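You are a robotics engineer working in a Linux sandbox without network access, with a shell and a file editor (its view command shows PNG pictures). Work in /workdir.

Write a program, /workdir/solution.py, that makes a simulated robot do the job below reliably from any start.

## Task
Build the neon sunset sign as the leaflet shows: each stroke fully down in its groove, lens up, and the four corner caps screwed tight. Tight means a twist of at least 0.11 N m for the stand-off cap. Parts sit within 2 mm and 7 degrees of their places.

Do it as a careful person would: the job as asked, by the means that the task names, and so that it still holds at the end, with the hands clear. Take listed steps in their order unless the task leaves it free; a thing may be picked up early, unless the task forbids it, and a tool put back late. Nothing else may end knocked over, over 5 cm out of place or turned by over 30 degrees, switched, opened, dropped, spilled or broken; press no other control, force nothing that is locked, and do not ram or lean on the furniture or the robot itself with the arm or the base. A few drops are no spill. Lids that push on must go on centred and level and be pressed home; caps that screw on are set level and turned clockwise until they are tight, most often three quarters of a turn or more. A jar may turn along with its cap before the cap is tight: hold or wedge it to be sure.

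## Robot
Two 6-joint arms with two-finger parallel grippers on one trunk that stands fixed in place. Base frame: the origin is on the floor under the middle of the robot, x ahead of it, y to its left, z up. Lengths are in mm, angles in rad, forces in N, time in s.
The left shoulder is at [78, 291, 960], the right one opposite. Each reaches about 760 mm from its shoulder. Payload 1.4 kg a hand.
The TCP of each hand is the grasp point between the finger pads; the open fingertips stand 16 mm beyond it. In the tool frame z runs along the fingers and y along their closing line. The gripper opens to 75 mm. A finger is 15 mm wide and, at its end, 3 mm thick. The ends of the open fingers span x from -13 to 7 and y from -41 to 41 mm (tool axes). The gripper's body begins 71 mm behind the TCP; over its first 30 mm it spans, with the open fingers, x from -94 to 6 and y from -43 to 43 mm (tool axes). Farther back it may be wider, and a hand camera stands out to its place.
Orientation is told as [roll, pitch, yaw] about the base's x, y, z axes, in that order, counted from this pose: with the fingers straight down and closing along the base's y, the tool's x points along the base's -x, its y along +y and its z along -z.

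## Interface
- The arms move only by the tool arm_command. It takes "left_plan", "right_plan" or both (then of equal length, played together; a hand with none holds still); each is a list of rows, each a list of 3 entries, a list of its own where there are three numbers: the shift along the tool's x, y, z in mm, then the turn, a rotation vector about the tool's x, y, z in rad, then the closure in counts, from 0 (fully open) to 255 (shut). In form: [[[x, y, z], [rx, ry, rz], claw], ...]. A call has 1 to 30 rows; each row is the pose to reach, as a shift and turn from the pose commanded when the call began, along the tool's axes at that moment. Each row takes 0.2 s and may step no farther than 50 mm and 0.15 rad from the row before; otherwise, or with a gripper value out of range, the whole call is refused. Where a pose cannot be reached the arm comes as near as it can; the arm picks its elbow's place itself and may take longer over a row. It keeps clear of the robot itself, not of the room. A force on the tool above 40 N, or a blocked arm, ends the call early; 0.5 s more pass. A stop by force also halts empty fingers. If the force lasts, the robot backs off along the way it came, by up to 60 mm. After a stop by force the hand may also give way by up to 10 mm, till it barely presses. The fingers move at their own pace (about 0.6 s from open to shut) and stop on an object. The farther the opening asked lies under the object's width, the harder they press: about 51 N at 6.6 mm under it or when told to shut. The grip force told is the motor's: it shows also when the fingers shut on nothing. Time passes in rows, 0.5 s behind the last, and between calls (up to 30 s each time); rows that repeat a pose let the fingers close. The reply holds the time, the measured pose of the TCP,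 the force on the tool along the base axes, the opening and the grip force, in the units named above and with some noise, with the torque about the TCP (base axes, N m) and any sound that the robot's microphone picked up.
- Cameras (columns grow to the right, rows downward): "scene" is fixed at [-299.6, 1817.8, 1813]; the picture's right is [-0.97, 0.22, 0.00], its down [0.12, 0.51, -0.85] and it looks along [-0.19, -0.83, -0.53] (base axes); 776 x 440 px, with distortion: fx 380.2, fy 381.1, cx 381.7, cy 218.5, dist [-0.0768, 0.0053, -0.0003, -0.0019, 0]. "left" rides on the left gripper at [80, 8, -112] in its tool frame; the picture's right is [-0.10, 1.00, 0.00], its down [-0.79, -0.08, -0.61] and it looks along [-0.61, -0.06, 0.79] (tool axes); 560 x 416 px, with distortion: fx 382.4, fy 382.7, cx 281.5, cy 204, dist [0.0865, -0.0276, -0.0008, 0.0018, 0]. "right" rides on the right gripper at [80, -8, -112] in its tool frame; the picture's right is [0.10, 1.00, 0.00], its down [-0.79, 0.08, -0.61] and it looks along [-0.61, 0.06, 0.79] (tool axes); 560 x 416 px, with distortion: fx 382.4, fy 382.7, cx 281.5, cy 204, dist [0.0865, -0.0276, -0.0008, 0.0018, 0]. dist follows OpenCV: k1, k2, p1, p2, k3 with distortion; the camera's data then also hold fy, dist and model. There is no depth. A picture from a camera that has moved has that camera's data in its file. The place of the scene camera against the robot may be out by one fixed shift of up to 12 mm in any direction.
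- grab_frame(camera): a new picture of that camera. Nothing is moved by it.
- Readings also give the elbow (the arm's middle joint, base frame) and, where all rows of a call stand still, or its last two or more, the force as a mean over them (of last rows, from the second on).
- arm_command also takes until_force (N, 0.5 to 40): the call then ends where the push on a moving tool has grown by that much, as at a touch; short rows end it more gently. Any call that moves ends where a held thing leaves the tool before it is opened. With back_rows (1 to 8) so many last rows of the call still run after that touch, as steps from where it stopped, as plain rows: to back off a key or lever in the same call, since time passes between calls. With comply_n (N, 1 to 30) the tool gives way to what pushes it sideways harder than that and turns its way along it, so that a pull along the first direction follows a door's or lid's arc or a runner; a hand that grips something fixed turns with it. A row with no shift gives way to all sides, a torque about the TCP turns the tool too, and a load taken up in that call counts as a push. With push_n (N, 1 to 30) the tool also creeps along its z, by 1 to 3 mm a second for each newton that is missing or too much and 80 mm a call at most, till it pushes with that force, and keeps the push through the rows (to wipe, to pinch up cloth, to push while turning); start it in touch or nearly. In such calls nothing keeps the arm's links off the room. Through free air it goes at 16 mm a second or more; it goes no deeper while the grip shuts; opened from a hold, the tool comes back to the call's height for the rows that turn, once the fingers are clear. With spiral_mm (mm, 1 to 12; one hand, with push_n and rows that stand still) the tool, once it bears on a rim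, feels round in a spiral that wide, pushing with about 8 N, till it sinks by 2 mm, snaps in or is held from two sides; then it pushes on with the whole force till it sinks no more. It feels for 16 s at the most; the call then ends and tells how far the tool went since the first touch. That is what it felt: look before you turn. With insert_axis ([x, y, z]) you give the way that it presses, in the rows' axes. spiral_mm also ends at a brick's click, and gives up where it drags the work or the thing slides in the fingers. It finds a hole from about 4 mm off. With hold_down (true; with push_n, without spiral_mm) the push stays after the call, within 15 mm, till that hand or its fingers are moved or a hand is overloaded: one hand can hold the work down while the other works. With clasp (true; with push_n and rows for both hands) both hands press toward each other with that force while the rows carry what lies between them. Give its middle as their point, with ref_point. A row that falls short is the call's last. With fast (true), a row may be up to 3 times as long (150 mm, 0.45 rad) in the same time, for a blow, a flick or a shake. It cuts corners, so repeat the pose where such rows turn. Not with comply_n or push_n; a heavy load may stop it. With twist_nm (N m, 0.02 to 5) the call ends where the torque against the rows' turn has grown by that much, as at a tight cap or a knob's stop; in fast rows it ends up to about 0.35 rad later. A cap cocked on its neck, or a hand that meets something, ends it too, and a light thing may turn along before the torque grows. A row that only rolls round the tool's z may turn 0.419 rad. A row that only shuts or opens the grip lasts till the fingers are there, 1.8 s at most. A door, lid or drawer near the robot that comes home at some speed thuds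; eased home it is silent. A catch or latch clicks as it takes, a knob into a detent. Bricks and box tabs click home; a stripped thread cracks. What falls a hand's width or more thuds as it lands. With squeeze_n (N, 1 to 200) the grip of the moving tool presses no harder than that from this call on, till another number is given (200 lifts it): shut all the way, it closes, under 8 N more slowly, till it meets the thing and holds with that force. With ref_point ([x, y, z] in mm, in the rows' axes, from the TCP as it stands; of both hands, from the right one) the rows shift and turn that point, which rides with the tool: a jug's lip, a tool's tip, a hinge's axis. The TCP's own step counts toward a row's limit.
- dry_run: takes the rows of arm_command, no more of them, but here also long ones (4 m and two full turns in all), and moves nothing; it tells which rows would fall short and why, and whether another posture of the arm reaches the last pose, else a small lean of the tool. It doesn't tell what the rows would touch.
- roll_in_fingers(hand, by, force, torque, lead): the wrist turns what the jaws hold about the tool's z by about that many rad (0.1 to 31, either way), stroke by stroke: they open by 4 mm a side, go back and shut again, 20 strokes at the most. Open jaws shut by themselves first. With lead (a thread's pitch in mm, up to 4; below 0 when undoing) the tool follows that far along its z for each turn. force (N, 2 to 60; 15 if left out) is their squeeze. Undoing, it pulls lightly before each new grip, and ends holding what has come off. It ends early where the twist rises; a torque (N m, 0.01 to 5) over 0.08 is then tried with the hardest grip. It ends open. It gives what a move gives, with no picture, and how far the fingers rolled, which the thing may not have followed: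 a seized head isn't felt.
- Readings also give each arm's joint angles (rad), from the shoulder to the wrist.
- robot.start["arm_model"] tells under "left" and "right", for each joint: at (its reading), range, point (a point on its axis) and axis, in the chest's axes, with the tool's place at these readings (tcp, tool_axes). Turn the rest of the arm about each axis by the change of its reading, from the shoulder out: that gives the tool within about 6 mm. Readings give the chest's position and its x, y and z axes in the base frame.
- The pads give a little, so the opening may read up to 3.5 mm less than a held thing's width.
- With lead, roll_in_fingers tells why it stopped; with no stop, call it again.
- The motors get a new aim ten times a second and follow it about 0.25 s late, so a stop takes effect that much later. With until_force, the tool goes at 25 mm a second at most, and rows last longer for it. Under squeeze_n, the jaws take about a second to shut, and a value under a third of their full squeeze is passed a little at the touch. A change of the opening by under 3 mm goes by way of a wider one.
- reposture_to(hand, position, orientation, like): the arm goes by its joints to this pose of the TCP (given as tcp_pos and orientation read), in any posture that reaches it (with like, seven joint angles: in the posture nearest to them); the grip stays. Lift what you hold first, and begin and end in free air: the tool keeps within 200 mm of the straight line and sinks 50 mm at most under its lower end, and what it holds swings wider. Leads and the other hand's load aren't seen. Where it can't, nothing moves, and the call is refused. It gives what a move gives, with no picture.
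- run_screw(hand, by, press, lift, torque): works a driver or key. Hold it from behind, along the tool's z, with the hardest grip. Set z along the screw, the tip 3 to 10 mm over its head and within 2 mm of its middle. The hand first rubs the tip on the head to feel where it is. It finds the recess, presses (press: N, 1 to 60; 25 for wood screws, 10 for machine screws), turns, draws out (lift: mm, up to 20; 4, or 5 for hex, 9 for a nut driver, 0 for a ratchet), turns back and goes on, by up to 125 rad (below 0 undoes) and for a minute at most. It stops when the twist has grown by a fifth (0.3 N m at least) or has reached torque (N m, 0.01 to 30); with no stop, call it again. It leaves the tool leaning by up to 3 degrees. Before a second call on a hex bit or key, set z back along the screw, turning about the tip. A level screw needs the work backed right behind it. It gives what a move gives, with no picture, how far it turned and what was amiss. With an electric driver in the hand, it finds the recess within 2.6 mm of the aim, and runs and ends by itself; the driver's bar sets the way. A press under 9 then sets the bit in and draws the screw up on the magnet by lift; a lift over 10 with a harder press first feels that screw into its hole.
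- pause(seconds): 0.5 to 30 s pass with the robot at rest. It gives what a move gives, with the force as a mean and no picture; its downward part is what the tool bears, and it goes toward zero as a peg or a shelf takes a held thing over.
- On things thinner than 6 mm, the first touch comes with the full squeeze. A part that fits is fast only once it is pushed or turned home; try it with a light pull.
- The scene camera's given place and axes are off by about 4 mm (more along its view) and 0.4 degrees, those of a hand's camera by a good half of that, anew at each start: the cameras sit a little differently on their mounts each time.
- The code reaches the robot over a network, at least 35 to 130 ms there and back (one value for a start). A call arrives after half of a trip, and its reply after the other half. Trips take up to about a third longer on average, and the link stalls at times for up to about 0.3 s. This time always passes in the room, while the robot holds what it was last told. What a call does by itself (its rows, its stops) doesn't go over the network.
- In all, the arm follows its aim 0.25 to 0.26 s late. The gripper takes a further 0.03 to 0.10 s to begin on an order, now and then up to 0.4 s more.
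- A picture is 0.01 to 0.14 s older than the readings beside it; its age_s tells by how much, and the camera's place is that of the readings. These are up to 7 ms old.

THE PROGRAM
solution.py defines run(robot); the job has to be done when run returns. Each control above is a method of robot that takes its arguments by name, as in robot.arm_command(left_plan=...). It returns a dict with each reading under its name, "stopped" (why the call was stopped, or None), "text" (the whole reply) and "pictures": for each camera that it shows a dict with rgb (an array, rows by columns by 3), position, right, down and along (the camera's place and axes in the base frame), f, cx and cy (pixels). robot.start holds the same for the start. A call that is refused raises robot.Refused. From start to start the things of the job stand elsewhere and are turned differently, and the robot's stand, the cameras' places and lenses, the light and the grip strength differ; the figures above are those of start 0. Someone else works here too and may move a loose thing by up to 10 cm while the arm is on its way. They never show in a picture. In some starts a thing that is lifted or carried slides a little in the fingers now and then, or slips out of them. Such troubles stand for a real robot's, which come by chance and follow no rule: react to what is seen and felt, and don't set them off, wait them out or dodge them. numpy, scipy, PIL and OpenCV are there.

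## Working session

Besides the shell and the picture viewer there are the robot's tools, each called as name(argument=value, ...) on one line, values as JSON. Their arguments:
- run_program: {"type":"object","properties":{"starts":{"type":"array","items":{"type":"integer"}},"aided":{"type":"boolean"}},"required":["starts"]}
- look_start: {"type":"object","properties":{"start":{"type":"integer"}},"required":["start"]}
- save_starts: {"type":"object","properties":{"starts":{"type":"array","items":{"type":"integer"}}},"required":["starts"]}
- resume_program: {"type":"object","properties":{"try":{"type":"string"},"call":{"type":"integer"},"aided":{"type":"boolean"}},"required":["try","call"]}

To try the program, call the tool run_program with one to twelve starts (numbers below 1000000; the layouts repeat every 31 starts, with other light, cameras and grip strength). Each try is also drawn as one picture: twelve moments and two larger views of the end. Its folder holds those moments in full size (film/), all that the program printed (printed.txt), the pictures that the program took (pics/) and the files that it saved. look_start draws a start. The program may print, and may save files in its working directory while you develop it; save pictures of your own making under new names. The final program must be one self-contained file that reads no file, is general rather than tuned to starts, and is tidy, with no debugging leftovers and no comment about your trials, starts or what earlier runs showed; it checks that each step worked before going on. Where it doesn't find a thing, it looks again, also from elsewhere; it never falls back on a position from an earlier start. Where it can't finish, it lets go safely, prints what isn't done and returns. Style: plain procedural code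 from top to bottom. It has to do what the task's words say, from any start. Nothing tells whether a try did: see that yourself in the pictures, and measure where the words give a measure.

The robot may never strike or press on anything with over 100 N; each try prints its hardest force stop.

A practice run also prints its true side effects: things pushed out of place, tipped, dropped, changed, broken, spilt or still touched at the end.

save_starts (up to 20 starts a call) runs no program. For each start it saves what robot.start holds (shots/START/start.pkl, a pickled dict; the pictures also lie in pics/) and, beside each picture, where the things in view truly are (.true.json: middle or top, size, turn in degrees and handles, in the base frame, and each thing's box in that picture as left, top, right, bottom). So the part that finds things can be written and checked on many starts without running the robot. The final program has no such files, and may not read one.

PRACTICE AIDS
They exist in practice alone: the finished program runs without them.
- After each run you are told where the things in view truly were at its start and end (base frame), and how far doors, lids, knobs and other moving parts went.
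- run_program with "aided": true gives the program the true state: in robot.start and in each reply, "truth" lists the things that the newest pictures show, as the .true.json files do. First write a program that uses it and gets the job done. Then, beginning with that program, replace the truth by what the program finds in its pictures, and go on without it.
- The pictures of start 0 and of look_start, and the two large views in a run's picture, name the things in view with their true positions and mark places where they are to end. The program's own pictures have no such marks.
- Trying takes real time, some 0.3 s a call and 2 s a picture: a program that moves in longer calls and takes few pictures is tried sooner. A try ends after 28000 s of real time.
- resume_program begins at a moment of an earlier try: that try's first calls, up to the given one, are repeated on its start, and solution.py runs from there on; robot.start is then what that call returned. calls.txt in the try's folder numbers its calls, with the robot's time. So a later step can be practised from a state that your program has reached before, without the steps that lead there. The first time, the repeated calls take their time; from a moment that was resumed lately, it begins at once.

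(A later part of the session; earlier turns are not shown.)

```bash
cd /workdir/dev; cat src/p7_b_handle.py
```

```text
# ---------------------------------------------------------------- picking up and putting down

def holding(hand):
    held = ARM[hand]['held']
    return held is not None and -4.5 < ARM[hand]['width'] - GRASPS[held['kind']]['width'][held['grasp']] < 3


def held_pose(hand):
    return tool(hand) @ ARM[hand]['held']['grip']


def held_pixels(view):
    held = ARM[view['hand']]['held']
    return silhouette(view, held['kind'], held_pose(view['hand']), 4) if held else 0


def close_spread(thing):
    return np.diag(1 / np.square([30, 30, 1.5 if thing['askew'] else 0.7, 0.003, 0.003, 0.001 if thing['kind'] == 'cap' else 1.0]))


def refit(view, thing, reaches=(10, 7, 5, 3, 2)):
    """Corrects a thing's pose from close by; False if it isn't there as it was thought to be."""
    kind, T = thing['kind'], thing['pose']
    fit = lying_cap_fit(view, T) if kind == 'fallen cap' else fit_thing(view, kind, T, close_spread(thing), reaches)
    if kind in LINES and not (fit and fit['share'] > 0.35):
        wide = fit_thing(view, kind, T, close_spread(thing), (22, 15, 10, 7, 5, 3, 2))
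        fit = wide if wide and wide['share'] > 0.6 else fit
    if fit:  #DBG
        log('  refit', kind, (fit['pose'] - T)[:3, 3], math.degrees(wrap(yaw_of(fit['pose']) - yaw_of(T))), fit.get('hits'), fit['share'], fit.get('miss'))  #DBG
    if not fit or fit['share'] < 0.35:
        return thing['askew'] and overlap(view, kind, T)[0] > 0.35
    if COLOUR_OF[kind] == 'yellow' and fit['miss'] > 0.6 and not thing['askew']:
        rival = ray_fit(view, 'fallen ray' if kind == 'ray' else 'ray', fit['pose'], close_spread(thing))
        if rival and rival['miss'] < fit['miss'] - 0.2:
            return False
    thing['pose'] = fit['pose']
    return True


WALLS = {kind: stroke_mesh(kind, np.array([(side, z) for side in (4, -4) for z in (4, 6, 8, 10, 11)]), 0.5).reshape(-1, 3)
         for kind in LINES}


def squared_up(kind, grip, width):
    """A thing's pose in the tool's frame once the closing pads have turned and centred it."""
    if kind not in WALLS:
        return shifted(grip, (0, -grip[1, 3], 0))
    for _ in range(2):
        x, y, z = apply(grip, WALLS[kind]).T
        touched = (z < TIP[2]) & (x < FINGER[0, 1]) & (x > np.interp(-z, -FINGER[:, 0], FINGER[:, 2])) & (np.abs(y) < width / 2 + 8)
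        if touched.sum() > 3:
            points = np.c_[x, y, z][touched]
            turns = [turned(np.eye(4), angle * grip[:3, 2], points.mean(0)) for angle in np.radians(np.arange(-12, 12.1, 0.25))]
            turn = min(turns, key=lambda turn: np.ptp(apply(turn, points)[:, 1]))
            across = apply(turn, points)[:, 1]
            grip = shifted(turn @ grip, (0, -(across.max() + across.min()) / 2, 0))
    return grip


def see_grip(view):
    """Measures how the held thing lies in the fingers; False if it has slid there too far for that."""
    held, at = ARM[view['hand']]['held'], true_pose(view['hand'], view['joints'])
    if held['kind'] not in CREASES:
        return True
    T, pads, mesh = at @ held['taken'], at @ pose(TIP), MESHES[held['kind']]
    firm, slid = (fit_thing(view, held['kind'], T, stiffness_about(T, pads, spread), reaches) for spread, reaches in (
        ((0.2, 0.2, 0.03, 0.001, 0.001, 0.002), (5, 3, 2, 2)), ((1, 0.2, 0.3, 0.001, 0.02, 0.002), (12, 9, 6, 4, 3, 2, 2))))
    log('  grip', *[fit and ((inverse(at) @ fit['pose'] - held['taken'])[:3, 3].round(1).tolist(), round(float(fit['share']), 2), round(float(fit['miss']), 2)) for fit in (firm, slid)])  #DBG
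    if (slid and slid['miss'] < min(firm['miss'] - 0.35 if firm else 1.0, 1.0)
            and norm(apply(slid['pose'], mesh) - apply(T, mesh)).mean() > 2.2):
        held['grip'] = held['taken'] = inverse(at) @ slid['pose']
        log('SLID')  #DBG
    elif slid and held['kind'] == 'cap' and slid['miss'] < min(firm['miss'] if firm else 1.0, 1.0):
        held['grip'] = inverse(at) @ slid['pose']
    elif firm and firm['share'] > 0.4:
        held['grip'] = inverse(at) @ firm['pose']
    inner = cv2.erode(silhouette(view, held['kind'], at @ held['grip']), np.ones((3, 3), np.uint8)) & view['free']
    shown = (inner & colour_mask(view, COLOUR_OF[held['kind']])).sum() / max(inner.sum(), 1)
    log('  shown', shown, held.get('shown'), 'SLIPPED' if shown <= held.get('shown', 0) - 0.35 else '')  #DBG
    return shown > held.setdefault('shown', shown) - 0.35


def let_go(hand, room):
    """Opens the fingers by this much, and wider where there is space for that, and leaves upward."""
    unload(hand)
    maps, width, held = height_maps(), ARM[hand]['width'] + room, ARM[hand]['held']
    if held:
        draw_thing(maps[0], held['kind'], held_pose(hand))
    for _ in range(3):
        width += 3 * (clearance(maps, raised(tool(hand), 4), hand_points(hand, width + 7)) > 0)
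    set_grip(hand, width)
    ARM[hand]['held'] = None
    rise(hand, 38)


def find_dropped(hand):
    """Looks for the thing that this hand has lost."""
    kind, below = ARM[hand]['held']['kind'], apply(tool(hand), TIP) * [1, 1, 0] + [0, 0, TABLE_Z + 15]
    log('DROPPED', kind, below, ARM[hand]['width'])  #DBG
    ARM[hand]['held'] = None
    set_grip(hand, ARM[hand]['width'] + PICK_ROOM)
    rise(hand, 30)
    search(kind, below)


def pick(plan):
    """Takes a thing as planned; False, with what is known brought up to date, where that fails."""
    hand, thing, grasp = plan['hand'], plan['thing'], plan['grasp']
    kind, (degrees, wider, _) = thing['kind'], SKEWS[plan['skew']]
    table, hold = GRASPS[kind], skewed(kind, grasp, degrees)
    opening = table['width'][grasp] + PICK_ROOM + wider + 6 * thing['askew']
    park(OTHER[hand])
    travel(hand, within_reach(hand, raised(thing['pose'] @ hold, 40)), claw_for(opening))
    for height, reaches, allowed in ((40, (10, 7, 5, 3, 2), 12), (15, (6, 4, 3, 2), 5)):
        if height < 40:
            settle(hand, raised(thing['pose'] @ hold, height), 3, 5, 0.03, 2)
        view, expected = look(hand), thing['pose']
        if not refit(view, thing, reaches):
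            forget(thing)
            if not take_in(view, kind):
                search(kind, expected[:3, 3])
            return False
        if norm((thing['pose'] - expected)[:3, 3]) > allowed or abs(wrap(yaw_of(thing['pose']) - yaw_of(expected))) > 0.25:
            return False
    goal = thing['pose'] @ hold
    if settle(hand, goal, 2.2, 1.2, 0.025) or norm(miss_of(hand, goal)[0] * [1, 1, 1.6]) < 4.5:
        set_grip(hand, 0, squeeze_n=200)
    grip = squared_up(kind, inverse(tool(hand)) @ goal @ inverse(table['pose'][grasp]), table['width'][grasp])
    ARM[hand]['held'] = dict(thing, grasp=grasp, grip=grip, taken=grip)
    log('closed', ARM[hand]['width'], WORLD['reply'][hand + '_grasp_force'], 'level', thing['pose'][2, 3], 'miss', miss_of(hand, goal)[0])  #DBG
    if not holding(hand) or miss_of(hand, goal)[0][2] < -3.8:
        blame(thing, hand, grasp)
        let_go(hand, max(4, opening - ARM[hand]['width']))
        return False
    forget(thing)
    see_grip(look(hand))
    return True


def carry(hand, T):
    """Brings the held thing to the pose T; False, after a search for it, if it is lost on the way."""
    park(OTHER[hand])
    for _ in range(2):
        if travel(hand, within_reach(hand, T @ inverse(ARM[hand]['held']['grip']))) or not holding(hand):
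            break
    if not holding(hand):
        find_dropped(hand)
    return holding(hand)


def put_down(hand, place):
    """Sets the held thing down on the table."""
    held = ARM[hand]['held']
    if not carry(hand, raised(place, 9)):
        return
    see_grip(look(hand))
    goal, lag = place @ inverse(held['grip']), lag_of(hand)
    drive(hand, [pushing(hand, raised(goal, height), apply(goal, TIP), (0, 0, -force), lag)
                 for height, force in ((5, 0), (2, 0), (-1, 0.5), (-3, 1.2), (-3, 1.2))])
    log('DOWN', held['kind'], (held_pose(hand) - place)[:3, 3])  #DBG
    thing = dict(new_thing(held['kind'], levelled(held_pose(hand), TABLE_Z)), moves=held['moves'] + 1, troubles=held['troubles'])
    let_go(hand, PICK_ROOM)
    WORLD['things'].append(thing)


def set_aside(hand, onward=None):
    """Puts the held thing on a free place, from where it can be taken by a grasp of low onward cost."""
    held = ARM[hand]['held']
    grasps = np.arange(len(GRASPS[held['kind']]['cost']))
    first = {other: np.where((grasps == held['grasp']) & (other == hand), 0, np.inf) for other in HANDS}
    plan = staging_plan(held, first, onward or any_grasp(held['kind'])) or staging_plan(held, first, first)
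    put_down(hand, plan['place'] if plan else held['pose'])


def move_away(thing, avoid):
    """Takes a thing to a place outside of an area of the map; False if no way to do that is seen."""
    maps = height_maps()
    picks = {hand: pick_costs(hand, thing, maps) for hand in HANDS}
    plan = staging_plan(thing, {hand: picks[hand][0] for hand in HANDS}, any_grasp(thing['kind']), avoid)
    log('AWAY', thing['kind'], thing['pose'][:2, 3], plan and plan['place'][:2, 3])  #DBG
    if plan and pick(dict(plan, thing=thing, skew=picks[plan['hand']][1][plan['grasp']])):
        put_down(plan['hand'], plan['place'])
    return plan is not None


def can_pick(thing, maps):
    return any(pick_costs(hand, thing, maps)[0].min() < LAST_RESORT for hand in HANDS)


# ---------------------------------------------------------------- getting at what lies too far off or too close to others

# The jib serves as a rake.  This is its corner, with x along its long side and its foot turned back toward y.
HOOK = flat_pose(*-LINE_MIDDLES['jib'], 0, math.atan2(*-LINES['jib'][0][::-1]))
# The steps of a pull with it, in its own frame; the hand rises as it comes in.
RAKE_STROKE = 70.0
RAKE_STEPS = np.array([HOOK @ pose((-RAKE_STROKE * share, 0, 0), (0, 0.25 * share, 0)) @ inverse(HOOK)
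                       for share in np.linspace(0.1, 1, 10)])


def outline_of(thing):
    return apply(thing['pose'], MESHES[thing['kind']][::2, ::5].reshape(-1, 3))


def gap_to_board(boards, points):
    """How far some points lie outside of the board at these poses, at the least."""
    local = (points - boards[..., None, :3, 3]) @ boards[..., :3, :2]
    return (np.abs(local) - BOARD_HALF).max(-1).min(-1)


def raking_ways(hand, thing, maps):
    """For each grasp of the jib the cost of hooking it behind a thing, and the jib's pose for that."""
    table, line = GRASPS['jib'], apply(thing['pose'], MESHES[thing['kind']].mean(1)) * [1, 1, 0]
    costs, places = np.full(len(table['cost']), np.inf), np.zeros(table['pose'].shape)
    middle, points = line.mean(0), line[2:-2:max(2, len(line) // 8)] if len(line) > 8 else line[:1]
    outward = (middle - SHOULDER[hand])[:2]
    if (thing['kind'] == 'jib' or any(GROOVES[groove][0] == 'jib' for groove in WORLD['filled'])
            or norm(outward) < 600 or hand != nearer_hand(middle)):
        return costs, places
    # With the hook raised a little the hand leans more, and so reaches farther.
    hooks, awkward = map(np.array, zip(*[
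        (pose((0, 0, max(3, 1.5 + 72 * lean)), (0, 0, math.atan2(outward[1], outward[0]) + turn))
         @ pose((0.67 * aside + short, -aside, 0), (0, -lean, 0)) @ inverse(HOOK),
         aside / 30 + abs(short - 18) / 20 + abs(turn) + 25 * lean)
        for turn in np.radians(range(-30, 31, 10)) for aside in range(14, 31, 4)
        for short in (12, 15, 18, 23, 30) for lean in (0, 0.035, 0.07)]))
    poses = np.concatenate([shifted(hooks, point + [0, 0, TABLE_Z]) for point in points])
    penalties = np.concatenate([awkward + norm(point - middle) / 15 for point in points])
    outline = stroke_mesh('jib', np.array([[8.0, 0], [4, 0], [0, 0], [-4, 0], [-8, 0]])).reshape(-1, 3)
    free = clearance(maps[:1] * 2, poses, (outline, outline[:1] + [0, 0, 4])) > 1
    poses, penalties, holds = poses[free], penalties[free], inverse(HOOK) @ table['pose']
    for grasp in np.nonzero(((holds @ [*TIP, 1])[:, 0] < -50) & (holds[:, 0, 2] > 0.5) & free.any())[0]:
        best = np.argsort(penalties + reach_costs(hand, poses @ table['pose'][grasp]))[:600]
        start, later = (pose_costs(hand, poses[best] @ step @ table['pose'][grasp], np.full(len(best), 12), maps)
                        for step in (np.eye(4), RAKE_STEPS[2]))
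        total = penalties[best] + start + 0.1 * later
        costs[grasp], places[grasp] = total.min(), poses[best[total.argmin()]]
    return costs, places


def rake(thing):
    """Draws a thing nearer, with the loose jib for a hook; False where that can't be done."""
    def finish(hand, _):
        return raking_ways(hand, thing, height_maps(things_but(*known('jib'))))[0] - 3

    hand = nearer_hand(thing['pose'][:3, 3])
    pull = RAKE_STROKE * unit((SHOULDER[hand] - thing['pose'][:3, 3]) * [1, 1, 0])
    if gap_to_board(WORLD['board'], outline_of(thing) + pull) < 0 or not np.isfinite(finish(hand, None)).any():
        return False
    if fetch('jib', finish) is None:
        return False
    held, seen = ARM[hand]['held'], thing['pose']
    place = raking_ways(hand, thing, height_maps())[1][held['grasp']]
    log('RAKE', thing['kind'], seen[:2, 3], place[:3, 3], lean_of(place))  #DBG
    if carry(hand, raised(place, 24)):
        view = look(hand)
        see_grip(view)
        if refit(dict(view, free=view['free'] & (1 - held_pixels(view))), thing):
            place, hold = shifted(place, (thing['pose'] - seen)[:3, 3]), inverse(held['grip'])
            settle(hand, within_reach(hand, place @ hold), 3, 2.5, 0.03, 4)
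            look(hand)  #DBG
            if miss_of(hand, place @ hold)[0][2] > -7:
                lag = lag_of(hand)
                drive(hand, [pushing(hand, T, T[:3, 3], np.zeros(3), lag) for T in place @ RAKE_STEPS @ hold])
                look(hand)  #DBG
                drive(hand, [shifted(aim(hand), -0.08 * pull)])
                thing['pose'] = shifted(thing['pose'], 0.8 * pull)
            rise(hand, 35)
        set_aside(hand)
        forget(thing)
        search(thing['kind'], thing['pose'][:3, 3])
    return True


def room_for(thing, maps):
    """Points on a hand that takes a thing in the best way, or else rakes it in; None if neither can be done."""
    kind, ways = thing['kind'], []
    for hand in HANDS:
        costs, skews = pick_costs(hand, thing, maps)
        ways.append((costs.min(), hand, thing['pose'] @ skewed(kind, costs.argmin(), SKEWS[skews[costs.argmin()]][0])))
        costs, places = raking_ways(hand, thing, maps)
        ways.append((LAST_RESORT / 2 + costs.min(), hand, places[costs.argmin()] @ GRASPS['jib']['pose'][costs.argmin()]))
    cost, hand, T = min(ways, key=lambda way: way[0])
    return apply(T, np.vstack(hand_points(hand, 44))) if np.isfinite(cost) else None


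def clear_round(thing):
    """Moves away a neighbour that keeps the hands from a thing; False if that wouldn't help."""
    room = room_for(thing, height_maps([thing]))
    if room is None:
        return False
    area = np.zeros(MAP_SHAPE, np.uint8)
    fill_hull(area, cells_of(np.vstack([room[room[:, 2] < thing['pose'][2, 3] + 28], outline_of(thing)])))
    near, avoid = cv2.dilate(area, disc(22)), cv2.dilate(area, disc(60))
    others = [other for other in things_but(thing) if at_pixels(near, cells_of(outline_of(other))).any()]
    others.sort(key=lambda other: not can_pick(thing, height_maps(things_but(other))))
    return any(move_away(other, avoid) for other in others)
```

```bash
cd /workdir/dev; cat src/p7_c_board.py src/p7_d_stroke.py
```

```text
# ---------------------------------------------------------------- moving the board

EASY_RADIUS, NEAREST_STUD, STUD_OPENING = 495.0, 275.0, 24.0
STUD_POINTS = np.c_[STUDS, np.zeros(4)]


def hover(hand, goal, claw=None):
    """Brings the held thing, or else the TCP, to goal() and measures the board; the view, or None after a slip."""
    for attempt in range(3):
        WORLD['board'], held = levelled(WORLD['board'], BOARD_Z), ARM[hand]['held']
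        if not held:
            park(OTHER[hand])
            travel(hand, within_reach(hand, goal()), claw)
        elif not carry(hand, goal()):
            return None
        view = look(hand)
        if held and not see_grip(view) and held['moves'] < 3:
            return None
        if see_board(view, goal()[:3, 3], held_pixels(view)) or attempt == 2:
            return view
        locate_board(hand)


def board_distance(A, B):
    """How far the studs lie apart, in the mean, between poses of the board."""
    return norm(STUD_POINTS @ np.swapaxes((A - B)[..., :3, :3], -1, -2) + (A - B)[..., None, :3, 3]).mean(-1)


def board_goal():
    """The best place for the board: its studs in easy reach, and no loose thing shut in by it."""
    board = levelled(WORLD['board'], BOARD_Z)
    boards = np.array([board] + [flat_pose(board[0, 3] + x, board[1, 3] + y, BOARD_Z, yaw_of(board) + yaw)
                                 for x in range(-220, 71, 10) for y in range(-180, 181, 15)
                                 for yaw in np.radians(range(-48, 49, 8))])
    studs = STUD_POINTS @ np.swapaxes(boards[:, :3, :3], 1, 2) + boards[:, None, :3, 3]
    radii = np.minimum(*[norm((studs - SHOULDER[hand])[..., :2]) - min(frame_shift(hand)[0], 0) for hand in HANDS])
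    costs = ((np.maximum(radii - EASY_RADIUS, 0) / 10) ** 1.3).sum(1)
    rim = box_points((*-BOARD_HALF - 16, 0), (*BOARD_HALF + 16, 1), 30)[::2]
    cells = np.rint(cells_of(rim @ np.swapaxes(boards[:, :3, :3], 1, 2) + boards[:, None, :3, 3]))
    fits = at_pixels(WORLD['table'] & (WORLD['fixtures'] <= TABLE_Z), cells).all(1) & (studs[..., 0].min(1) > NEAREST_STUD)
    costs[1:] += np.where(fits, 3 + board_distance(boards, board) / 60, np.inf)[1:]
    for thing in WORLD['things']:
        if not thing['askew']:
            costs[1:] += 0.6 * (gap_to_board(boards, outline_of(thing)) < 34)[1:]
            shut_in = room_for(thing, height_maps([thing])) is None
            room = room_for(thing, height_maps([thing], with_board=False)) if shut_in else None
            if room is not None:
                costs += 25 * (gap_to_board(boards, room[room[:, 2] < BOARD_Z + 22][::3]) < 28)
    return boards[costs.argmin()]


def dragged(board, stud, shift):
    """Where the board comes to lie when one of its studs is drawn by this shift."""
    for _ in range(8):
        lever = np.cross([0, 0, 1], board[:3, :3] @ STUD_POINTS[stud]) / norm(STUDS[stud])
        slide = np.linalg.solve(np.eye(3) + np.outer(lever, lever), shift / 8)
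        board = flat_pose(*board[:3, 3] + slide, yaw_of(board) + lever @ slide / norm(STUDS[stud]))
    return board


def pull_board(goal):
    """Draws the board by a bare stud toward a pose; False if no pull would bring it nearer."""
    board, maps, table, pulls = levelled(WORLD['board'], BOARD_Z), height_maps(), GRASPS['cap'], []
    for stud in set(range(len(STUDS))) - WORLD['capped']:
        shift = apply(goal, STUD_POINTS[stud]) - apply(board, STUD_POINTS[stud])
        shift *= min(1, 75 / (norm(shift) + 1e-6))
        gain = board_distance(board, goal) - board_distance(dragged(board, stud, shift), goal)
        holds = shifted(table['pose'], stud_place(stud) - [0, 0, 1.5])
        for hand in HANDS if gain > 4 else ():
            costs = table['cost'] + pose_costs(hand, holds, np.full(len(holds), STUD_OPENING), maps) + pose_costs(
                hand, shifted(holds, shift), np.full(len(holds), 8), (WORLD['fixtures'],) * 2)
            pulls.append((costs.min() - gain / 6, stud, hand, costs.argmin(), shift.tolist()))
    cost, stud, hand, grasp, shift = min(pulls, default=[np.inf] * 5)
    if not np.isfinite(cost):
        return False

    def hold():
        return shifted(table['pose'][grasp], stud_place(stud) - [0, 0, 1.5])

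    log('PULL', stud, hand, np.array(shift), 'tilt', round(math.degrees(TILTS[grasp % len(TILTS)])))  #DBG
    hover(hand, lambda: raised(hold(), 24), claw_for(STUD_OPENING))
    if board_distance(levelled(WORLD['board'], BOARD_Z), board) > 15:
        return True
    settle(hand, hold(), 2.5, 1.8, 0.04, 4)
    lag = lag_of(hand)
    set_grip(hand, 0, squeeze_n=30)
    start = tool(hand)
    if 2 < ARM[hand]['width'] < 9:
        path = [shifted(start, share * np.array(shift)) for share in np.linspace(0, 1, 12)]
        drive(hand, [pushing(hand, T, apply(T, TIP), 4 * unit(np.array(shift)), lag) for T in path])
    log('  pulled', ARM[hand]['width'], apply(tool(hand), TIP) - apply(start, TIP), WORLD['reply'][hand + '_force'])  #DBG
    WORLD['board'] = dragged(board, stud, (apply(tool(hand), TIP) - apply(start, TIP)) * [1, 1, 0])
    log('  foreseen', WORLD['board'][:2, 3], math.degrees(yaw_of(WORLD['board'])))  #DBG
    let_go(hand, STUD_OPENING - 6)
    locate_board(hand)
    return True


def arrange_board():
    """Moves the board where that is needed, having cleared its way; False if it stays where it is."""
    locate_board()
    start, goal = levelled(WORLD['board'], BOARD_Z), board_goal()
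    log('ARRANGE', start[:2, 3], math.degrees(yaw_of(start)), goal[:2, 3], math.degrees(yaw_of(goal)))  #DBG
    if board_distance(start, goal) < 10:
        return False
    boards = np.array([blend(start, goal, share) for share in np.linspace(0, 1, 6)])
    way, stuck = np.max([board_footprint(T, 25) for T in boards], 0), []
    for _ in range(2 * len(WORLD['things'])):
        things = [thing for thing in things_but(*stuck)
                  if gap_to_board(boards, outline_of(thing)).min() < min(32, gap_to_board(start, outline_of(thing)) - 3)]
        if not things:
            break
        if not move_away(things[0], way):
            stuck.append(things[0])
    for _ in range(10):
        if board_distance(levelled(WORLD['board'], BOARD_Z), goal) < 12 or not pull_board(goal):
            break
    return board_distance(levelled(WORLD['board'], BOARD_Z), start) > 8


# ---------------------------------------------------------------- fetching

def fetch(kind, finish):
    """Gets a thing into a hand that can bring it to its goal, at the cost finish(hand, maps); the hand, or None."""
    arranged, righting = False, kind in FALLS
    for _ in range(16):
        if righting and known('fallen ' + kind):
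            righting = stand_up(kind)
            continue
        if not known(kind):
            if kind not in KINDS or not search(kind, WORLD['board'][:3, 3]):
                return None
            continue
        askew = [thing for thing in known(kind) if thing['askew']]
        maps = height_maps(things_but(*askew))
        costs = {hand: finish(hand, maps) for hand in HANDS}
        awkward = min((costs[hand] + GRASPS[kind]['cost']).min() for hand in HANDS) > 7
        plan = plan_for(askew or known(kind), costs)
        log('PLAN', kind, plan and (plan['hand'], round(float(plan['cost']), 1), plan['thing']['pose'][:3, 3].round().tolist(), 'tilt', round(180 - lean_of(GRASPS[kind]['pose'][plan['grasp']])), 'skew', int(plan['skew']), plan['place'][:2, 3].tolist() if 'place' in plan else ''))  #DBG
        stuck = plan is None or plan['cost'] > LAST_RESORT
        if stuck and any(clear_round(thing) or rake(thing) for thing in known(kind) if not can_pick(thing, maps)):
            continue
        if (stuck or awkward and not askew) and not arranged:
            arranged = True
            if arrange_board():
                continue
        if plan is None:
            return None
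        if pick(plan):
            if 'place' not in plan:
                return plan['hand']
            put_down(plan['hand'], plan['place'])
    return None


def tell_sides(thing):
    """Looks along a fallen ray, from either end, to tell its lens from its foot."""
    flip, for_flip = flat_pose(0, 0, 0, math.pi), 0.0
    for _, view in zip(range(3), close_views(nearer_hand(thing['pose'][:3, 3]), thing['pose'], (0, 180))):
        fits = [ray_fit(view, 'fallen ray', thing['pose'] @ T, close_spread(thing), (0,)) for T in (np.eye(4), flip)]
        log('  fallen', [fit and round(float(fit['miss']), 2) for fit in fits], true_near(thing['pose'][:3, 3]))  #DBG
        if all(fits) and min(fit['miss'] for fit in fits) < 0.85:
            thing['pose'], for_flip = fits[0]['pose'], for_flip + fits[0]['miss'] - fits[1]['miss']
        if abs(for_flip) > 0.25:
            break
    thing['pose'] = thing['pose'] @ (flip if for_flip > 0 else np.eye(4))


def stand_up(kind):
    """Takes a fallen ray or cap across its width and sets it on its foot; False if it can't be taken."""
    fallen = 'fallen ' + kind
    for thing in known(fallen) if kind == 'ray' else ():
        tell_sides(thing)
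    hand = fetch(fallen, lambda hand, maps: GRASPS[fallen]['righting'])
    if hand is None:
        return not known(fallen)
    held, holds = ARM[hand]['held'], GRASPS[kind]['pose']
    grip = held['grip'] @ FALLS[kind]
    grasp = np.argmin(((holds - inverse(grip))[:, :3, :3] ** 2).sum((1, 2)))
    log('STAND UP', hand, np.degrees(turn_of(grip @ pose() @ holds[grasp])))  #DBG
    # The wrist turns as far as the table lets it; the thing drops through the last few degrees.
    grip[:3, :3] = holds[grasp, :3, :3].T
    ARM[hand]['held'] = dict(new_thing(kind, levelled(held['pose'], TABLE_Z)), grasp=grasp, grip=grip, taken=grip)
    rise(hand, 45)
    set_aside(hand)
    return True


# ---------------------------------------------------------------- setting a stroke in

# Where the lead comes down, along the groove from its end and across it.
TAPS = [(-3, 0), (-3.5, -2.3), (-3.5, 2.3), (-5.5, 0)]
TAP_FORCE, END_FORCE, WAG = 2.5, 2.8, math.radians(1.5)


def press_in(hand, way, slack):
    """From above its groove, taps a stroke's lead in and then lowers the rest; True if it went down to within slack."""
    held, side = ARM[hand]['held'], way['side']
    mouth, end = raised(WORLD['board'] @ way['seat'] @ way['frame'], GROOVE_DEPTH), way['frame'][:3, 3]

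    def lead_place():
        T = inverse(mouth) @ held_pose(hand) @ way['frame']
        return T[:3, 3] - [0, 0, FOOT_HALF_WIDTH * abs(T[2, 1])]

    def step(place, force=(0, 0, 0), share=1.0, yaw=0.0):
        T = led_in(way, place, share, yaw)
        at = T @ inverse(held['grip'])
        return pushing(hand, at, apply(T, end) if share else apply(at, TIP), mouth[:3, :3] @ force, lag)

    def note(tag):  #DBG
        log('  I', tag, lead_place(), np.degrees(turn_of(inverse(mouth) @ held_pose(hand) @ way['frame'])))  #DBG

    rim = 0.0
    for x, y in TAPS:
        y = side * (y - 6 * way['roll'])
        lag = lag_of(hand) if lead_place()[2] > rim + 2 else lag
        drive(hand, [step((x, y, rim + height)) for height in (5, 4, 3.3, 3)])
        note('near')  #DBG
        lag = lag_of(hand)
        drive(hand, [step((x, y, rim + 3 - 6 * share), (0, 0, -TAP_FORCE * share ** 2)) for share in (0.3, 0.6, 0.85, 1)]
              + [step((x, y + side * share, rim - 4), (0, side * share * TAP_FORCE, -TAP_FORCE))
                 for share in (0, 0.5, 1, 1, 0.3)])
        note('tap')  #DBG
        if lead_place()[2] < rim - 2.6:
            break
        rim = max(rim, lead_place()[2] - 0.5)
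        drive(hand, [step((x, y, height)) for height in (rim, rim + 3)])
    else:
        return False
    x, y, floor = lead_place()
    drive(hand, [step((x + share * (0.5 - x), y / 2, floor), (share * END_FORCE, across * side, -1))
                 for share, across in ((0.3, 0.5), (0.7, 1), (1, 0), (1, -1), (1, 0), (1, 1), (1, 0))])
    note('along')  #DBG
    if lead_place()[0] > 6.3 or lead_place()[2] > floor + 1.7:
        return False
    shares = (0.88, 0.76, 0.65, 0.55, 0.46, 0.38, 0.31, 0.25, 0.2, 0.15, 0.11, 0.07, 0.04, 0.02, 0.01, 0.01)
    drive(hand, [step((0.5, 0, floor), (END_FORCE, 1.2 * math.cos(turn), -1.5 - 2 * (1 - share)), share, WAG * math.sin(turn))
                 for share, turn in zip(shares, np.arange(1, 17) * math.pi / 2)])
    note('level')  #DBG
    if norm(lead_place()[:2]) > 9:
        return False
    for wider in (1, 2):
        turns = np.arange(12) * math.pi / 3
        sizes = np.minimum(1, np.minimum(turns + 0.6, turns[-1] - turns) / 2)
        drive(hand, [step((0, 0, floor), (3 * size * math.cos(turn), 3 * size * math.sin(turn), -2.5 - 0.35 * turn), 0,
                          wider * size * WAG * math.sin(1.5 * turn)) for size, turn in zip(sizes, turns)])
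        note('final')  #DBG
        if lead_place()[2] < floor + 1.3:
            break
    return lead_place()[2] < floor + slack and holding(hand)


def seat_offset(view, groove):
    """How far a stroke appears from its seat at the most; None where the view doesn't tell."""
    kind, seat = GROOVES[groove][0], seat_of(groove)
    if not see_board(view, (WORLD['board'] @ seat)[:3, 3], silhouette(view, kind, WORLD['board'] @ seat, 7)):
        return None
    T, line = WORLD['board'] @ seat, MESHES[kind][:, 5]
    fit = fit_thing(view, kind, T, np.diag(1 / np.square([5, 5, 0.02, 0.001, 0.001, 0.2])), (8, 5, 3, 2), sunk=True)
    offset = norm(apply(fit['pose'], line) - apply(T, line)).max() if fit and fit['share'] > 0.3 else np.inf
    log('  offset', groove, offset, fit and (fit['hits'], round(float(fit['share']), 2)), true_near(T[:3, 3]))  #DBG
    return offset


def is_seated(hand, groove):
    """Looks from up to four sides whether a stroke is down in its groove."""
    offsets = []
    for _, view in zip(range(4), close_views(hand, WORLD['board'] @ seat_of(groove), (90, -90))):
        offset = seat_offset(view, groove)
        offsets += [] if offset is None else [offset]
        if offsets and (offsets[0] < 1.4 or len(offsets) > 1 and max(offsets) < 2.0):
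            return True
        if len(offsets) == 3 or len(offsets) == 2 and min(offsets) > 2.5:
            break
    return not offsets or np.median(offsets) < 2.0


def try_groove(hand, groove):
    """Tries the best ways into a groove with the held stroke; True if it is down."""
    ways, costs = ways_into(groove), way_costs(hand, groove, [ARM[hand]['held']['grasp']], height_maps())[:, 0]
    for slack in (1.3, 2.6):
        way = ways[np.argmin(costs)]
        log('WAY', groove, round(math.degrees(yaw_of(way['frame']))), way['side'], round(math.degrees(way['pitch'])), round(math.degrees(way['roll'])), costs.min())  #DBG
        costs[np.argmin(costs)] += 1.2
        if not hover(hand, lambda: led_in(way, (-3, 0, 12))):
            return False
        log('  joints', ARM[hand]['joints'])  #DBG
        if press_in(hand, way, slack):
            return True
        log('NOT DOWN')  #DBG
        unload(hand)
    return False


def give_back(hand, finish):
    """Sets aside a held thing that wouldn't go in, to be taken afresh and in another way."""
    held, maps = ARM[hand]['held'], height_maps()
    blame(held, hand, held['grasp'])
    set_aside(hand, {other: finish(other, maps) + GRASPS[held['kind']]['cost'] + held['troubles'][other] for other in HANDS})


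def note_unseated(groove):
    """Finds a stroke that lies on the board about its groove."""
    log('NOT SEATED', groove)  #DBG
    kind, seat = GROOVES[groove][0], WORLD['board'] @ seat_of(groove)
    WORLD['filled'].discard(groove)
    if not any(take_in(view, kind) for view in views_of(seat[:3, 3], 220)):
        WORLD['things'].append(new_thing(kind, raised(seat, 3), askew=True))


def build_stroke(groove):
    def finish(hand, maps):
        return groove_costs(hand, groove, maps)

    for _ in range(5):
        hand = fetch(GROOVES[groove][0], finish)
        if hand is None:
            return False
        if try_groove(hand, groove):
            let_go(hand, RELEASE_ROOM)
            if is_seated(hand, groove):
                WORLD['filled'].add(groove)
                return True
            note_unseated(groove)
        elif holding(hand):
            give_back(hand, finish)
    return False


def unseated_grooves():
    """Looks over the whole sign once more; the grooves whose strokes are no longer down."""
    doubtful = set(WORLD['filled'])
    for x, y in ((-95, 40), (-70, -60), (70, -60), (80, 30), (0, 50)):
        for view in views_of(apply(WORLD['board'], (x, y, 0)), 210):
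            for groove in sorted(doubtful):
                seat = WORLD['board'] @ seat_of(groove)
                if overlap(view, GROOVES[groove][0], seat)[1] > 0.9 and norm((seat - view['camera'])[:3, 3]) < 270:
                    offset = seat_offset(view, groove)
                    doubtful -= {groove} if offset is not None and offset < 1.2 else set()
            break
    log('DOUBTFUL', sorted(doubtful))  #DBG
    return [groove for groove in sorted(doubtful) if not is_seated(nearer_hand((WORLD['board'] @ seat_of(groove))[:3, 3]), groove)]
```

```bash
cd /workdir/dev; cat src/p7_e_cap.py; cat tr.py
```

```text
# ---------------------------------------------------------------- screwing a cap on

TIGHT_TWIST = 0.17
# Where a cap comes down on its stud, along the tool's heading and across it, and the sizes of a rub's steps.
CAP_TAPS = [(0, 0, 0), (-2.5, 0, 0), (2.5, 0, 0), (0, 2.5, 0), (0, -2.5, 0)]
RUB = (0.4, 0.6, 0.8, 1, 1, 1, 1, 1, 1, 0.85, 0.7, 0.55, 0.4, 0.2, 0)


def press_on(hand, stud, heading):
    """Sets the held cap down on a stud and rubs it round there; True if the stud went into it."""
    held = ARM[hand]['held']

    def goal(place):
        return flat_pose(*stud_place(stud) + place, heading - heading_of(inverse(held['grip'])))

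    def cap_place():
        return held_pose(hand)[:3, 3] - stud_place(stud)

    def step(place, force=(0, 0, 0)):
        return pushing(hand, goal(place) @ inverse(held['grip']), stud_place(stud) + place, force, lag)

    def sinks_at(spot):
        drive(hand, [step((*spot, STUD_HEIGHT + 3 - 4 * share), (0, 0, -2 * share ** 2)) for share in (0.3, 0.6, 0.85, 1)])
        log('  C tap', cap_place())  #DBG
        middle, top = spot, max(cap_place()[2], STUD_HEIGHT - 1)
        # A cap that bears on the stud drifts off as it is rubbed round; each rub makes up for the last one's drift.
        for force in (1.6, 2.2, 2.8):
            if cap_place()[2] < top - 2.2 or norm(cap_place()[:2]) > 9:
                break
            drive(hand, [step((*middle, top - 1), (force * size * math.cos(turn), force * size * math.sin(turn), -2))
                         for size, turn in zip(RUB, np.arange(len(RUB)) * math.pi / 3)])
            log('  C rub', middle, cap_place())  #DBG
            middle = middle + np.clip(spot - cap_place()[:2], -5, 5)
        return cap_place()[2] < top - 2.2

    ahead = pose(turn=(0, 0, heading))
    for _ in range(2):
        view = hover(hand, lambda: goal(apply(ahead, (8, 0, STUD_HEIGHT + 13))))
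        if not view:
            return False
        see_stud(view, stud)
        lag = lag_of(hand)
        for spot in apply(ahead, CAP_TAPS)[:, :2]:
            drive(hand, [step((*spot, STUD_HEIGHT + height)) for height in (10, 7, 5, 4, 3.3, 3)])
            log('  C near', spot, cap_place())  #DBG
            lag = lag_of(hand)
            if sinks_at(spot):
                x, y, _ = cap_place()
                drive(hand, [step((x, y, 3), (*force, -3)) for force in ((1.5, 0), (0, 1.5), (-1.5, 0), (0, -1.5), (0, 0))])
                log('  C final', cap_place())  #DBG
                if 1.0 < cap_place()[2] < STUD_HEIGHT - 2.8 and norm(cap_place()[:2]) < 6:
                    return holding(hand)
                break
            drive(hand, [step((*spot, STUD_HEIGHT + height)) for height in (0, 3, 7)])
        log('NOT ON')  #DBG
        unload(hand)
    return False


def cap_pixels(view, stud):
    return silhouette(view, 'cap', pose(stud_place(stud) + [0, 0, 3]), 6)


def see_cap(view, stud, height):
    """Shifts the board's place so that a stud's cap is where it shows; False if it doesn't show."""
    T = pose(stud_place(stud) + [0, 0, height])
    for aside in ((0, 0, 0), (9, 0, 0), (-9, 0, 0), (0, 9, 0), (0, -9, 0)):
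        fit = fit_thing(view, 'cap', shifted(T, aside), LYING_FLAT, (12, 8, 5, 3, 2))
        if fit and fit['share'] > 0.5:
            log('  cap', (fit['pose'] - T)[:3, 3], fit['share'], true_near(stud_place(stud)), true_board())  #DBG
            WORLD['board'] = shifted(WORLD['board'], (fit['pose'] - T)[:3, 3] * [1, 1, 0])
            return True
    return False


def tighten(stud, way):
    """Turns a cap until two strokes running have met the twist of a tight one: whether they did, and the angle."""
    hand, first, last = way['hand'], way['middle'] + way['sweep'] / 2, way['middle'] - way['sweep'] / 2
    log('TURNING', stud, hand, np.degrees([way['tilt'], way['sweep']]), way['cost'])  #DBG

    def hold(heading):
        return turning_hold(stud, heading, way['tilt'])

    def heading():
        return way['middle'] + wrap(heading_of(tool(hand)) - way['middle'])

    def arc_to(end, step):
        return [hold(angle) for angle in np.linspace(heading(), end, math.ceil(abs(end - heading()) / step) + 2)[1:]]

    total, stops, misses, place = 0.0, 0, 0, stud_place(stud)
    view = hover(hand, lambda: raised(hold(first), 27), claw_for(CAP_OPENING + 4))
    while stops < 2 and total < 12 * math.pi and misses < 6:
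        if view and not see_cap(view, stud, 4 - min(total / 5, 5)):
            see_board(view, stud_place(stud), cap_pixels(view, stud))
        anchor(hand)
        settle(hand, hold(first), 2.5, 2.2, 0.1, 3)
        set_grip(hand, 0, squeeze_n=35)
        start, gripped = heading(), ARM[hand]['width'] > 2 * CAP_RADIUS - 5
        ran = gripped and drive(hand, arc_to(last, 0.13), twist_nm=TIGHT_TWIST)
        angle, gripped = start - heading(), ARM[hand]['width'] > 2 * CAP_RADIUS - 5
        met, strayed = gripped and 'torque' in ARM[hand]['stop'], norm(miss_of(hand, hold(heading()))[0]) > 5
        log('TURN', ran, math.degrees(angle), math.degrees(total), miss_of(hand, hold(heading()))[0], ARM[hand]['width'], WORLD['reply'][hand + '_grasp_force'])  #DBG
        total, stops = total + max(angle, 0.2), 0 if not met else stops + 1 if angle < 0.6 else 1
        set_grip(hand, CAP_OPENING)
        if not (met or ran and gripped):
            misses += 1
            rise(hand, 25)
            view = hover(hand, lambda: raised(hold(first), 27))
        elif stops < 2:
            drive(hand, arc_to(first, 0.28), fast=True)
            view = look(hand) if met or strayed or not view else None
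    rise(hand, 38)
    if norm(stud_place(stud) - place) > 8:
        locate_board(hand)
    return stops == 2, total


def cap_height(hand, stud):
    """How high a cap's foot stands over the board; None if no cap is seen on the stud."""
    def views():
        yield look(hand)
        yield from close_views(hand, pose(stud_place(stud)), range(0, 360, 60))

    for _, view in zip(range(4), views()):
        seen = see_board(view, stud_place(stud), cap_pixels(view, stud))
        fit = fit_thing(view, 'cap', pose(stud_place(stud) + [0, 0, 2.5]),
                        np.diag(1 / np.square([0.03, 0.03, 10, 0.001, 0.001, 0.001])), (8, 5, 3, 2))
        log('  cap height', seen, fit and (round(fit['pose'][2, 3] - stud_place(stud)[2], 1), round(fit['share'], 2)), true_near(stud_place(stud)))  #DBG
        if seen and fit and fit['share'] > 0.45:
            return fit['pose'][2, 3] - stud_place(stud)[2]
    return None


def build_cap(stud):
    def finish(hand, maps):
        return stud_costs(hand, stud, maps)

    for _ in range(4):
        hand = fetch('cap', finish)
        if hand is None:
            return
        way = turning_way([hand], stud, height_maps())
        if not (way and press_on(hand, stud, way['middle'])):
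            if holding(hand):
                give_back(hand, finish)
            continue
        let_go(hand, RELEASE_ROOM + 3)
        if cap_height(hand, stud) is None and any(take_in(view, 'cap') for view in views_of(stud_place(stud), 240)):
            continue
        total = 0.0
        for _ in range(3):
            way = turning_way(HANDS, stud, height_maps()) or way
            (tight, angle), height = tighten(stud, way), cap_height(way['hand'], stud)
            total += angle
            if tight and (total > 6 * math.pi or height is None or height < 1.6):
                WORLD['tight'].add(stud)
                break
        WORLD['capped'].add(stud)
        return
from ld import *
import sys
D=load(sys.argv[1]); hand=sys.argv[2]; spans=np.array(sys.argv[3:],float).reshape(-1,2)
for tag,r,aims in D['trace']:
    if any(t0<=r['t']<=t1 for t0,t1 in spans):
        T=pose(r[hand+'_tcp_pos']); T[:3,:3]=Rotation.from_euler('xyz',r[hand+'_orientation']).as_matrix()@FINGERS_DOWN
        q=backward(hand,T); qa=backward(hand,aims[hand])
        tp=apply(true_pose(hand,q),TIP); ta=apply(true_pose(hand,qa),TIP)
        print('%.0f'%r['t'],tag[:3],'q',np.round(q,2),'lag°',np.round(np.degrees(qa-q),1),'tip',tp.round(1),'aim-tip',(ta-tp).round(1),'F',np.round(r[hand+'_force']),'w',r[hand+'_width'],(r['stopped'] or '')[:20])
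```

```bash
cd /workdir/dev; python3 tr.py 030_start57 left 1265 1305 | cut -c1-230; grep -n "" ../runs/030_start57/log.txt | sed -n '/GROOVE 11/,+25p' | cut -c1-200; grep -n -E "^ *76[3-7]\b" ../runs/030_start57/calls.txt | cut -c1-300; ls ../runs/030_start57 ../runs/030_start57/film
```

```text
1268 dri q [-0.19  1.28  0.67  0.98  1.99  0.91] lag° [ 0.1  0.5 -0.4 -0.1 -0.2 -0.4] tip [624.8 427.7 753.3] aim-tip [ 0.7 -1.6 -3. ] F [-1. -1.  0.] w 19.0 
1270 dri q [-0.2   1.28  0.67  0.96  1.98  0.91] lag° [ 0.1  0.7 -0.1 -0.1 -0.1 -0.3] tip [626.9 428.  750.5] aim-tip [-1.4 -1.9 -6.2] F [-1.  0.  1.] w 19.0 
1272 dri q [-0.19  1.31  0.64  0.99  1.98  0.9 ] lag° [-0.  -0.   0.5 -0.2 -0.5 -0.3] tip [624.1 426.3 743.6] aim-tip [-1.3 -1.4 -2.3] F [-3. -1.  0.] w 19.0 
1276 dri q [-0.2   1.31  0.64  1.    1.98  0.89] lag° [ 0.2 -0.3 -0.   0.2 -0.1  0.1] tip [621.6 427.5 743. ] aim-tip [ 1.2 -2.7  3.3] F [11.  1. -1.] w 19.0 
1279 dri q [-0.19  1.29  0.66  0.99  1.98  0.9 ] lag° [ 0.1  0.2 -1.   0.5 -0.   0.3] tip [623.1 426.1 748.7] aim-tip [ 2.2 -0.7  2.4] F [-4. -0. -1.] w 19.0 
1281 dri q [-0.19  1.29  0.66  0.99  1.98  0.9 ] lag° [ 0.1  0.4 -0.9  0.3 -0.   0.3] tip [623.1 426.1 748.8] aim-tip [ 2.2 -0.7  0.9] F [-4. -0. -0.] w 19.0 
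1282 dri q [-0.19  1.28  0.67  0.97  1.98  0.9 ] lag° [ 0.1  0.8 -1.8  0.9 -0.   0.3] tip [623.1 426.  749.1] aim-tip [ 2.2 -0.6  0.7] F [-3. -1.  0.] w 6.8 
1287 dri q [ 0.68  0.83  1.36  0.53  1.31 -0.67] lag° [ 0.8 -0.6 -0.  -0.7 -4.3  0. ] tip [457.9 -76.  807.1] aim-tip [-12.1 -18.1   8.3] F [-5.  5.  0.] w 7.0 
1289 dri q [ 0.82  0.79  1.52  0.34  1.13 -0.9 ] lag° [-0.   0.4  0.2 -0.5 -0.3 -0.2] tip [ 376.4 -144.9  796.3] aim-tip [-0.8 -0.5 -2.9] F [-0.  1.  2.] w 6.7 
1294 dri q [0.74 0.89 0.85 1.34 1.56 0.03] lag° [-0.1 -0.2  0.6 -0.5  0.3  0.4] tip [394.1 -38.2 885.7] aim-tip [ 1.1  0.9 -1. ] F [1. 1. 0.] w 6.7 
1299 dri q [0.73 0.92 0.79 1.37 1.57 1.07] lag° [-0.1  0.1 -0.2 -0.1 -0.   0.3] tip [390.8 -79.3 889.5] aim-tip [ 1.2 -0.5  0. ] F [-0.  1. -0.] w 6.7 
605:[1245 c738 v178] GROOVE 11 long wave
606:[1245 c738 v178] PLAN long wave ('left', 4.6, [615.0, 456.0, 740.0], 'tilt', 29, 'skew', 0, '')
607:[1257 c742 v178]   calm [-2.49, -0.3, -2.7] 0.7
608:[1258 c744 v179]   refit long wave [8.93, -0.04, -0.44] 0.08 55 0.63 0.74
609:[1258 c744 v179]   settle [4.95, -0.96, -33.28] [-0.14, 0.74, 0.23] [-4.0, -1.0, -8.0]
610:[1261 c746 v179]   calm [2.21, 0.63, 3.03] 0.61
611:[1263 c747 v179]   settle [4.17, 0.41, 7.07] [0.22, -1.15, -0.11] [-0.0, -1.0, -1.0]
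612:[1266 c749 v179]   settle [1.27, -0.19, 3.57] [0.09, -0.15, -0.12] [1.0, -1.0, 3.0]
613:[1266 c750 v180]   refit long wave [3.42, 0.44, -0.04] -1.61 35 0.76 0.61
614:[1266 c750 v180]   settle [3.86, 0.33, -11.49] [0.11, -0.16, -1.73] [1.0, -1.0, 3.0]
615:[1269 c752 v180]   settle [-0.56, -0.88, -6.02] [-0.33, 0.68, -0.48] [1.0, -2.0, -3.0]
616:[1271 c754 v180]   settle [-2.61, -1.17, -2.98] [-0.34, 1.03, -0.44] [-1.0, -2.0, -6.0]
617:[1273 c756 v180]   calm [-1.13, 0.16, -1.2] 0.64
618:[1275 c757 v180]   settle [1.25, 0.34, 4.98] [-0.21, -0.41, 0.19] [-0.0, -1.0, -1.0]
619:[1277 c759 v180]   calm [0.14, -1.26, -0.54] 0.63
620:[1278 c760 v180]   settle [2.49, 0.51, 4.78] [0.02, -0.79, 0.34] [1.0, -1.0, 4.0]
621:[1279 c761 v180]   settle [1.14, 0.68, -1.37] [0.09, -0.07, 0.33] [2.0, -1.0, 2.0]
622:[1281 c762 v180]   settle [1.13, 0.68, -1.47] [0.09, -0.07, 0.33] [2.0, -1.0, 1.0]
623:[1282 c763 v180] closed 6.8 50.0 level 739.52 miss [1.11, 0.78, -1.68]
624:[1282 c764 v181]   grip ([-0.2, -0.0, -0.0], 0.51, 0.96) ([-0.7, -0.0, -0.1], 0.58, 0.83)
625:[1282 c764 v181]   shown 0.78 None 
626:[1282 c764 v181] WAY 11 160 1 9 14 2.14
627:[1289 c766 v181] TEXT heard: thud, thud, thud, thud
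628:[1289 c767 v182]   grip ([-0.0, 0.3, 0.0], 0.52, 0.87) ([-0.0, 0.2, 0.4], 0.71, 0.65)
629:[1289 c767 v182]   shown 0.94 0.78 
630:[1295 c770 v183]   locate None [([449.0, -231.0], -103.0)]
763:763 1281.5 s arm_command
764:764 1281.6 s grab_frame
765:765 1287.1 s arm_command
766:766 1289.2 s arm_command
767:767 1289.3 s grab_frame
../runs/030_start57:
calls.txt
dump.pkl
film
film.png
log.txt
pics
printed.txt
solution.py

../runs/030_start57/film:
00_0s.png
01_104s.png
02_480s.png
03_906s.png
04_1389s.png
05_2105s.png
06_3197s.png
07_3937s.png
08_4838s.png
09_5949s.png
10_8106s.png
11_9269s.png
```

```bash
cd /workdir/dev; python3 oracle.py -v 19 2>&1 | tail -30 | cut -c1-200; cat ld.py | head -60
```

```text
[1551] TURN True 104.0 1456.0 [0.0, -0.0, 0.0] 22 0.1
[1559] TURN True 104.0 1560.0 [0.0, -0.0, 0.0] 22 0.1
[1566] TURN True 104.0 1664.0 [0.0, -0.0, 0.0] 22 0.1
[1574] TURN True 104.0 1768.0 [0.0, -0.0, 0.0] 22 0.1
[1581] TURN True 104.0 1872.0 [0.0, -0.0, 0.0] 22 0.1
[1589] TURN True 104.0 1976.0 [0.0, -0.0, 0.0] 22 0.1
[1596] TURN True 104.0 2080.0 [0.0, -0.0, 0.0] 22 0.1
[1601] STUD 3
[1601] PLAN cap ('left', 1.6, [434.0, 110.0, 740.0], 'tilt', 15, 'skew', 0, '')
[1614] closed 21.8 0.0 level 740.0 miss [0.0, -0.0, 0.0]
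[1626] NOT ON
[1637] NOT ON
[1643] TURNING 3 right [8.0, 148.0] 2.0
[1662] TURN True 148.0 0.0 [-0.0, -0.0, -0.0] 22 0.1
[1671] TURN True 148.0 148.0 [-0.0, -0.0, -0.0] 22 0.1
[1680] TURN True 148.0 296.0 [-0.0, -0.0, -0.0] 22 0.1
[1689] TURN True 148.0 444.0 [-0.0, -0.0, -0.0] 22 0.1
[1699] TURN True 148.0 592.0 [-0.0, -0.0, -0.0] 22 0.1
[1708] TURN True 148.0 740.0 [-0.0, -0.0, -0.0] 22 0.1
[1718] TURN True 148.0 888.0 [-0.0, -0.0, -0.0] 22 0.1
[1727] TURN True 148.0 1036.0 [-0.0, -0.0, -0.0] 22 0.1
[1736] TURN True 148.0 1184.0 [-0.0, -0.0, -0.0] 22 0.1
[1746] TURN True 148.0 1332.0 [-0.0, -0.0, -0.0] 22 0.1
[1755] TURN True 148.0 1480.0 [-0.0, -0.0, -0.0] 22 0.1
[1764] TURN True 148.0 1628.0 [-0.0, -0.0, -0.0] 22 0.1
[1774] TURN True 148.0 1776.0 [-0.0, -0.0, -0.0] 22 0.1
[1783] TURN True 148.0 1924.0 [-0.0, -0.0, -0.0] 22 0.1
[1792] TURN True 148.0 2072.0 [-0.0, -0.0, -0.0] 22 0.1
[1816] DOUBTFUL []
19 N 20 picks 36 down 17 away 10 pull 2 rake 0 ['FAILED 5'] tilts [8, 29, 0, 8, 8, 29, 8, 8, 35, 8, 8, 15, 8, 22, 35, 15, 15, 15, 15] ['[528.2, -56.3] -179.0 [498.2, -236.3] 133.0', '[498.2, -236.3] 1
import lib,glob,pickle,cv2,numpy as np,json,re,copy
from lib import *
from sheet import sheet
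np.set_printoptions(linewidth=200,suppress=True)
lib.log=lambda *a: print(*[np.round(x, 2).tolist() if isinstance(x, (np.ndarray, float, np.floating)) else x for x in a])
def load(run):
    d=glob.glob(f'/workdir/runs/{run}')[0]
    D=pickle.load(open(d+'/dump.pkl','rb'))
    D['files']=[f for f in sorted(glob.glob(d+'/pics/*.png'),key=lambda f:int(f.split('/')[-1].split('_')[0])) if '/000_' not in f]
    ARM.clear(); ARM.update(copy.deepcopy(D['arm'])); WORLD.clear(); WORLD.update(copy.deepcopy(D['world'])); D['dir']=d
    return D
def getview(D,i,final=False):
    v=D['views'][i]; pic=dict(v['picture']); pic['rgb']=cv2.imread(D['files'][i])[...,::-1]
    if not final:
        s=copy.deepcopy(v['state']); ARM.update(s['arm']); WORLD.update(s['world'])
    w=make_view(v['hand'],pic,v['joints'],v['width']); w['n']=i
    return w
def bgr(view): return view['rgb'][...,::-1].copy()
def crop(view,c,r,z,gamma=1.0):
    M=np.array([[z,0,-z*(c[0]-r[0])],[0,z,-z*(c[1]-r[1])]],float)
    im=cv2.warpAffine(bgr(view),M,(int(2*r[0]*z),int(2*r[1]*z)),flags=cv2.INTER_CUBIC)
    im=(255*(im/255.)**gamma).astype(np.uint8)
    return im,lambda p:(np.asarray(p)-np.array(c)+r)*z
def dots(im,P,col=(0,255,255),r=1):
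    for p in np.reshape(P,(-1,2)):
        if abs(p).max()<5000: cv2.circle(im,(int(p[0]*8),int(p[1]*8)),int(r*8),col,-1,cv2.LINE_AA,3)
def draw(im,v,kind,T,f=lambda p:p,col=(0,255,255),r=1,sunk=False):
    rel=inverse(v['camera'])@T; p,d,a,b=(SUNK_CREASES if sunk else CREASES)[kind].transpose(1,0,2); s=inverse(rel)[:3,3]-p
    dots(im,f(to_pixels(v,apply(rel,p[((a*s).sum(1)>0)!=((b*s).sum(1)>0)]))),col,r)
KN={'neon sun':'sun','neon ray':'ray','neon hull':'hull','neon mainsail':'mainsail','neon jib':'jib','long neon wave':'long wave','short neon wave':'short wave','neon gull':'gull','stand-off cap':'cap'}
def truth(s):
    th={}
    for c in ['scene','left','right']:
        for t in json.load(open(f'/workdir/shots/{int(s)%31}/pics/000_{c}.true.json'))['things']: th[(t['name'],tuple(t['centre']))]=t
    return list(th.values())
def show(D,idx,cols=4,scale=0.85,zoom=None):
    ims=[]
    for i in idx:
        im=cv2.imread(D['files'][i])
        if zoom: im=cv2.resize(im[max(0,150-zoom*3//4):150+zoom*3//4,280-zoom:280+zoom],None,fx=280/zoom,fy=280/zoom,interpolation=cv2.INTER_CUBIC)
        cv2.putText(im,'v%d'%i,(5,im.shape[0]-8),0,0.7,(0,255,255),2); ims.append(im)
    sheet(ims,cols,scale=scale)
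```

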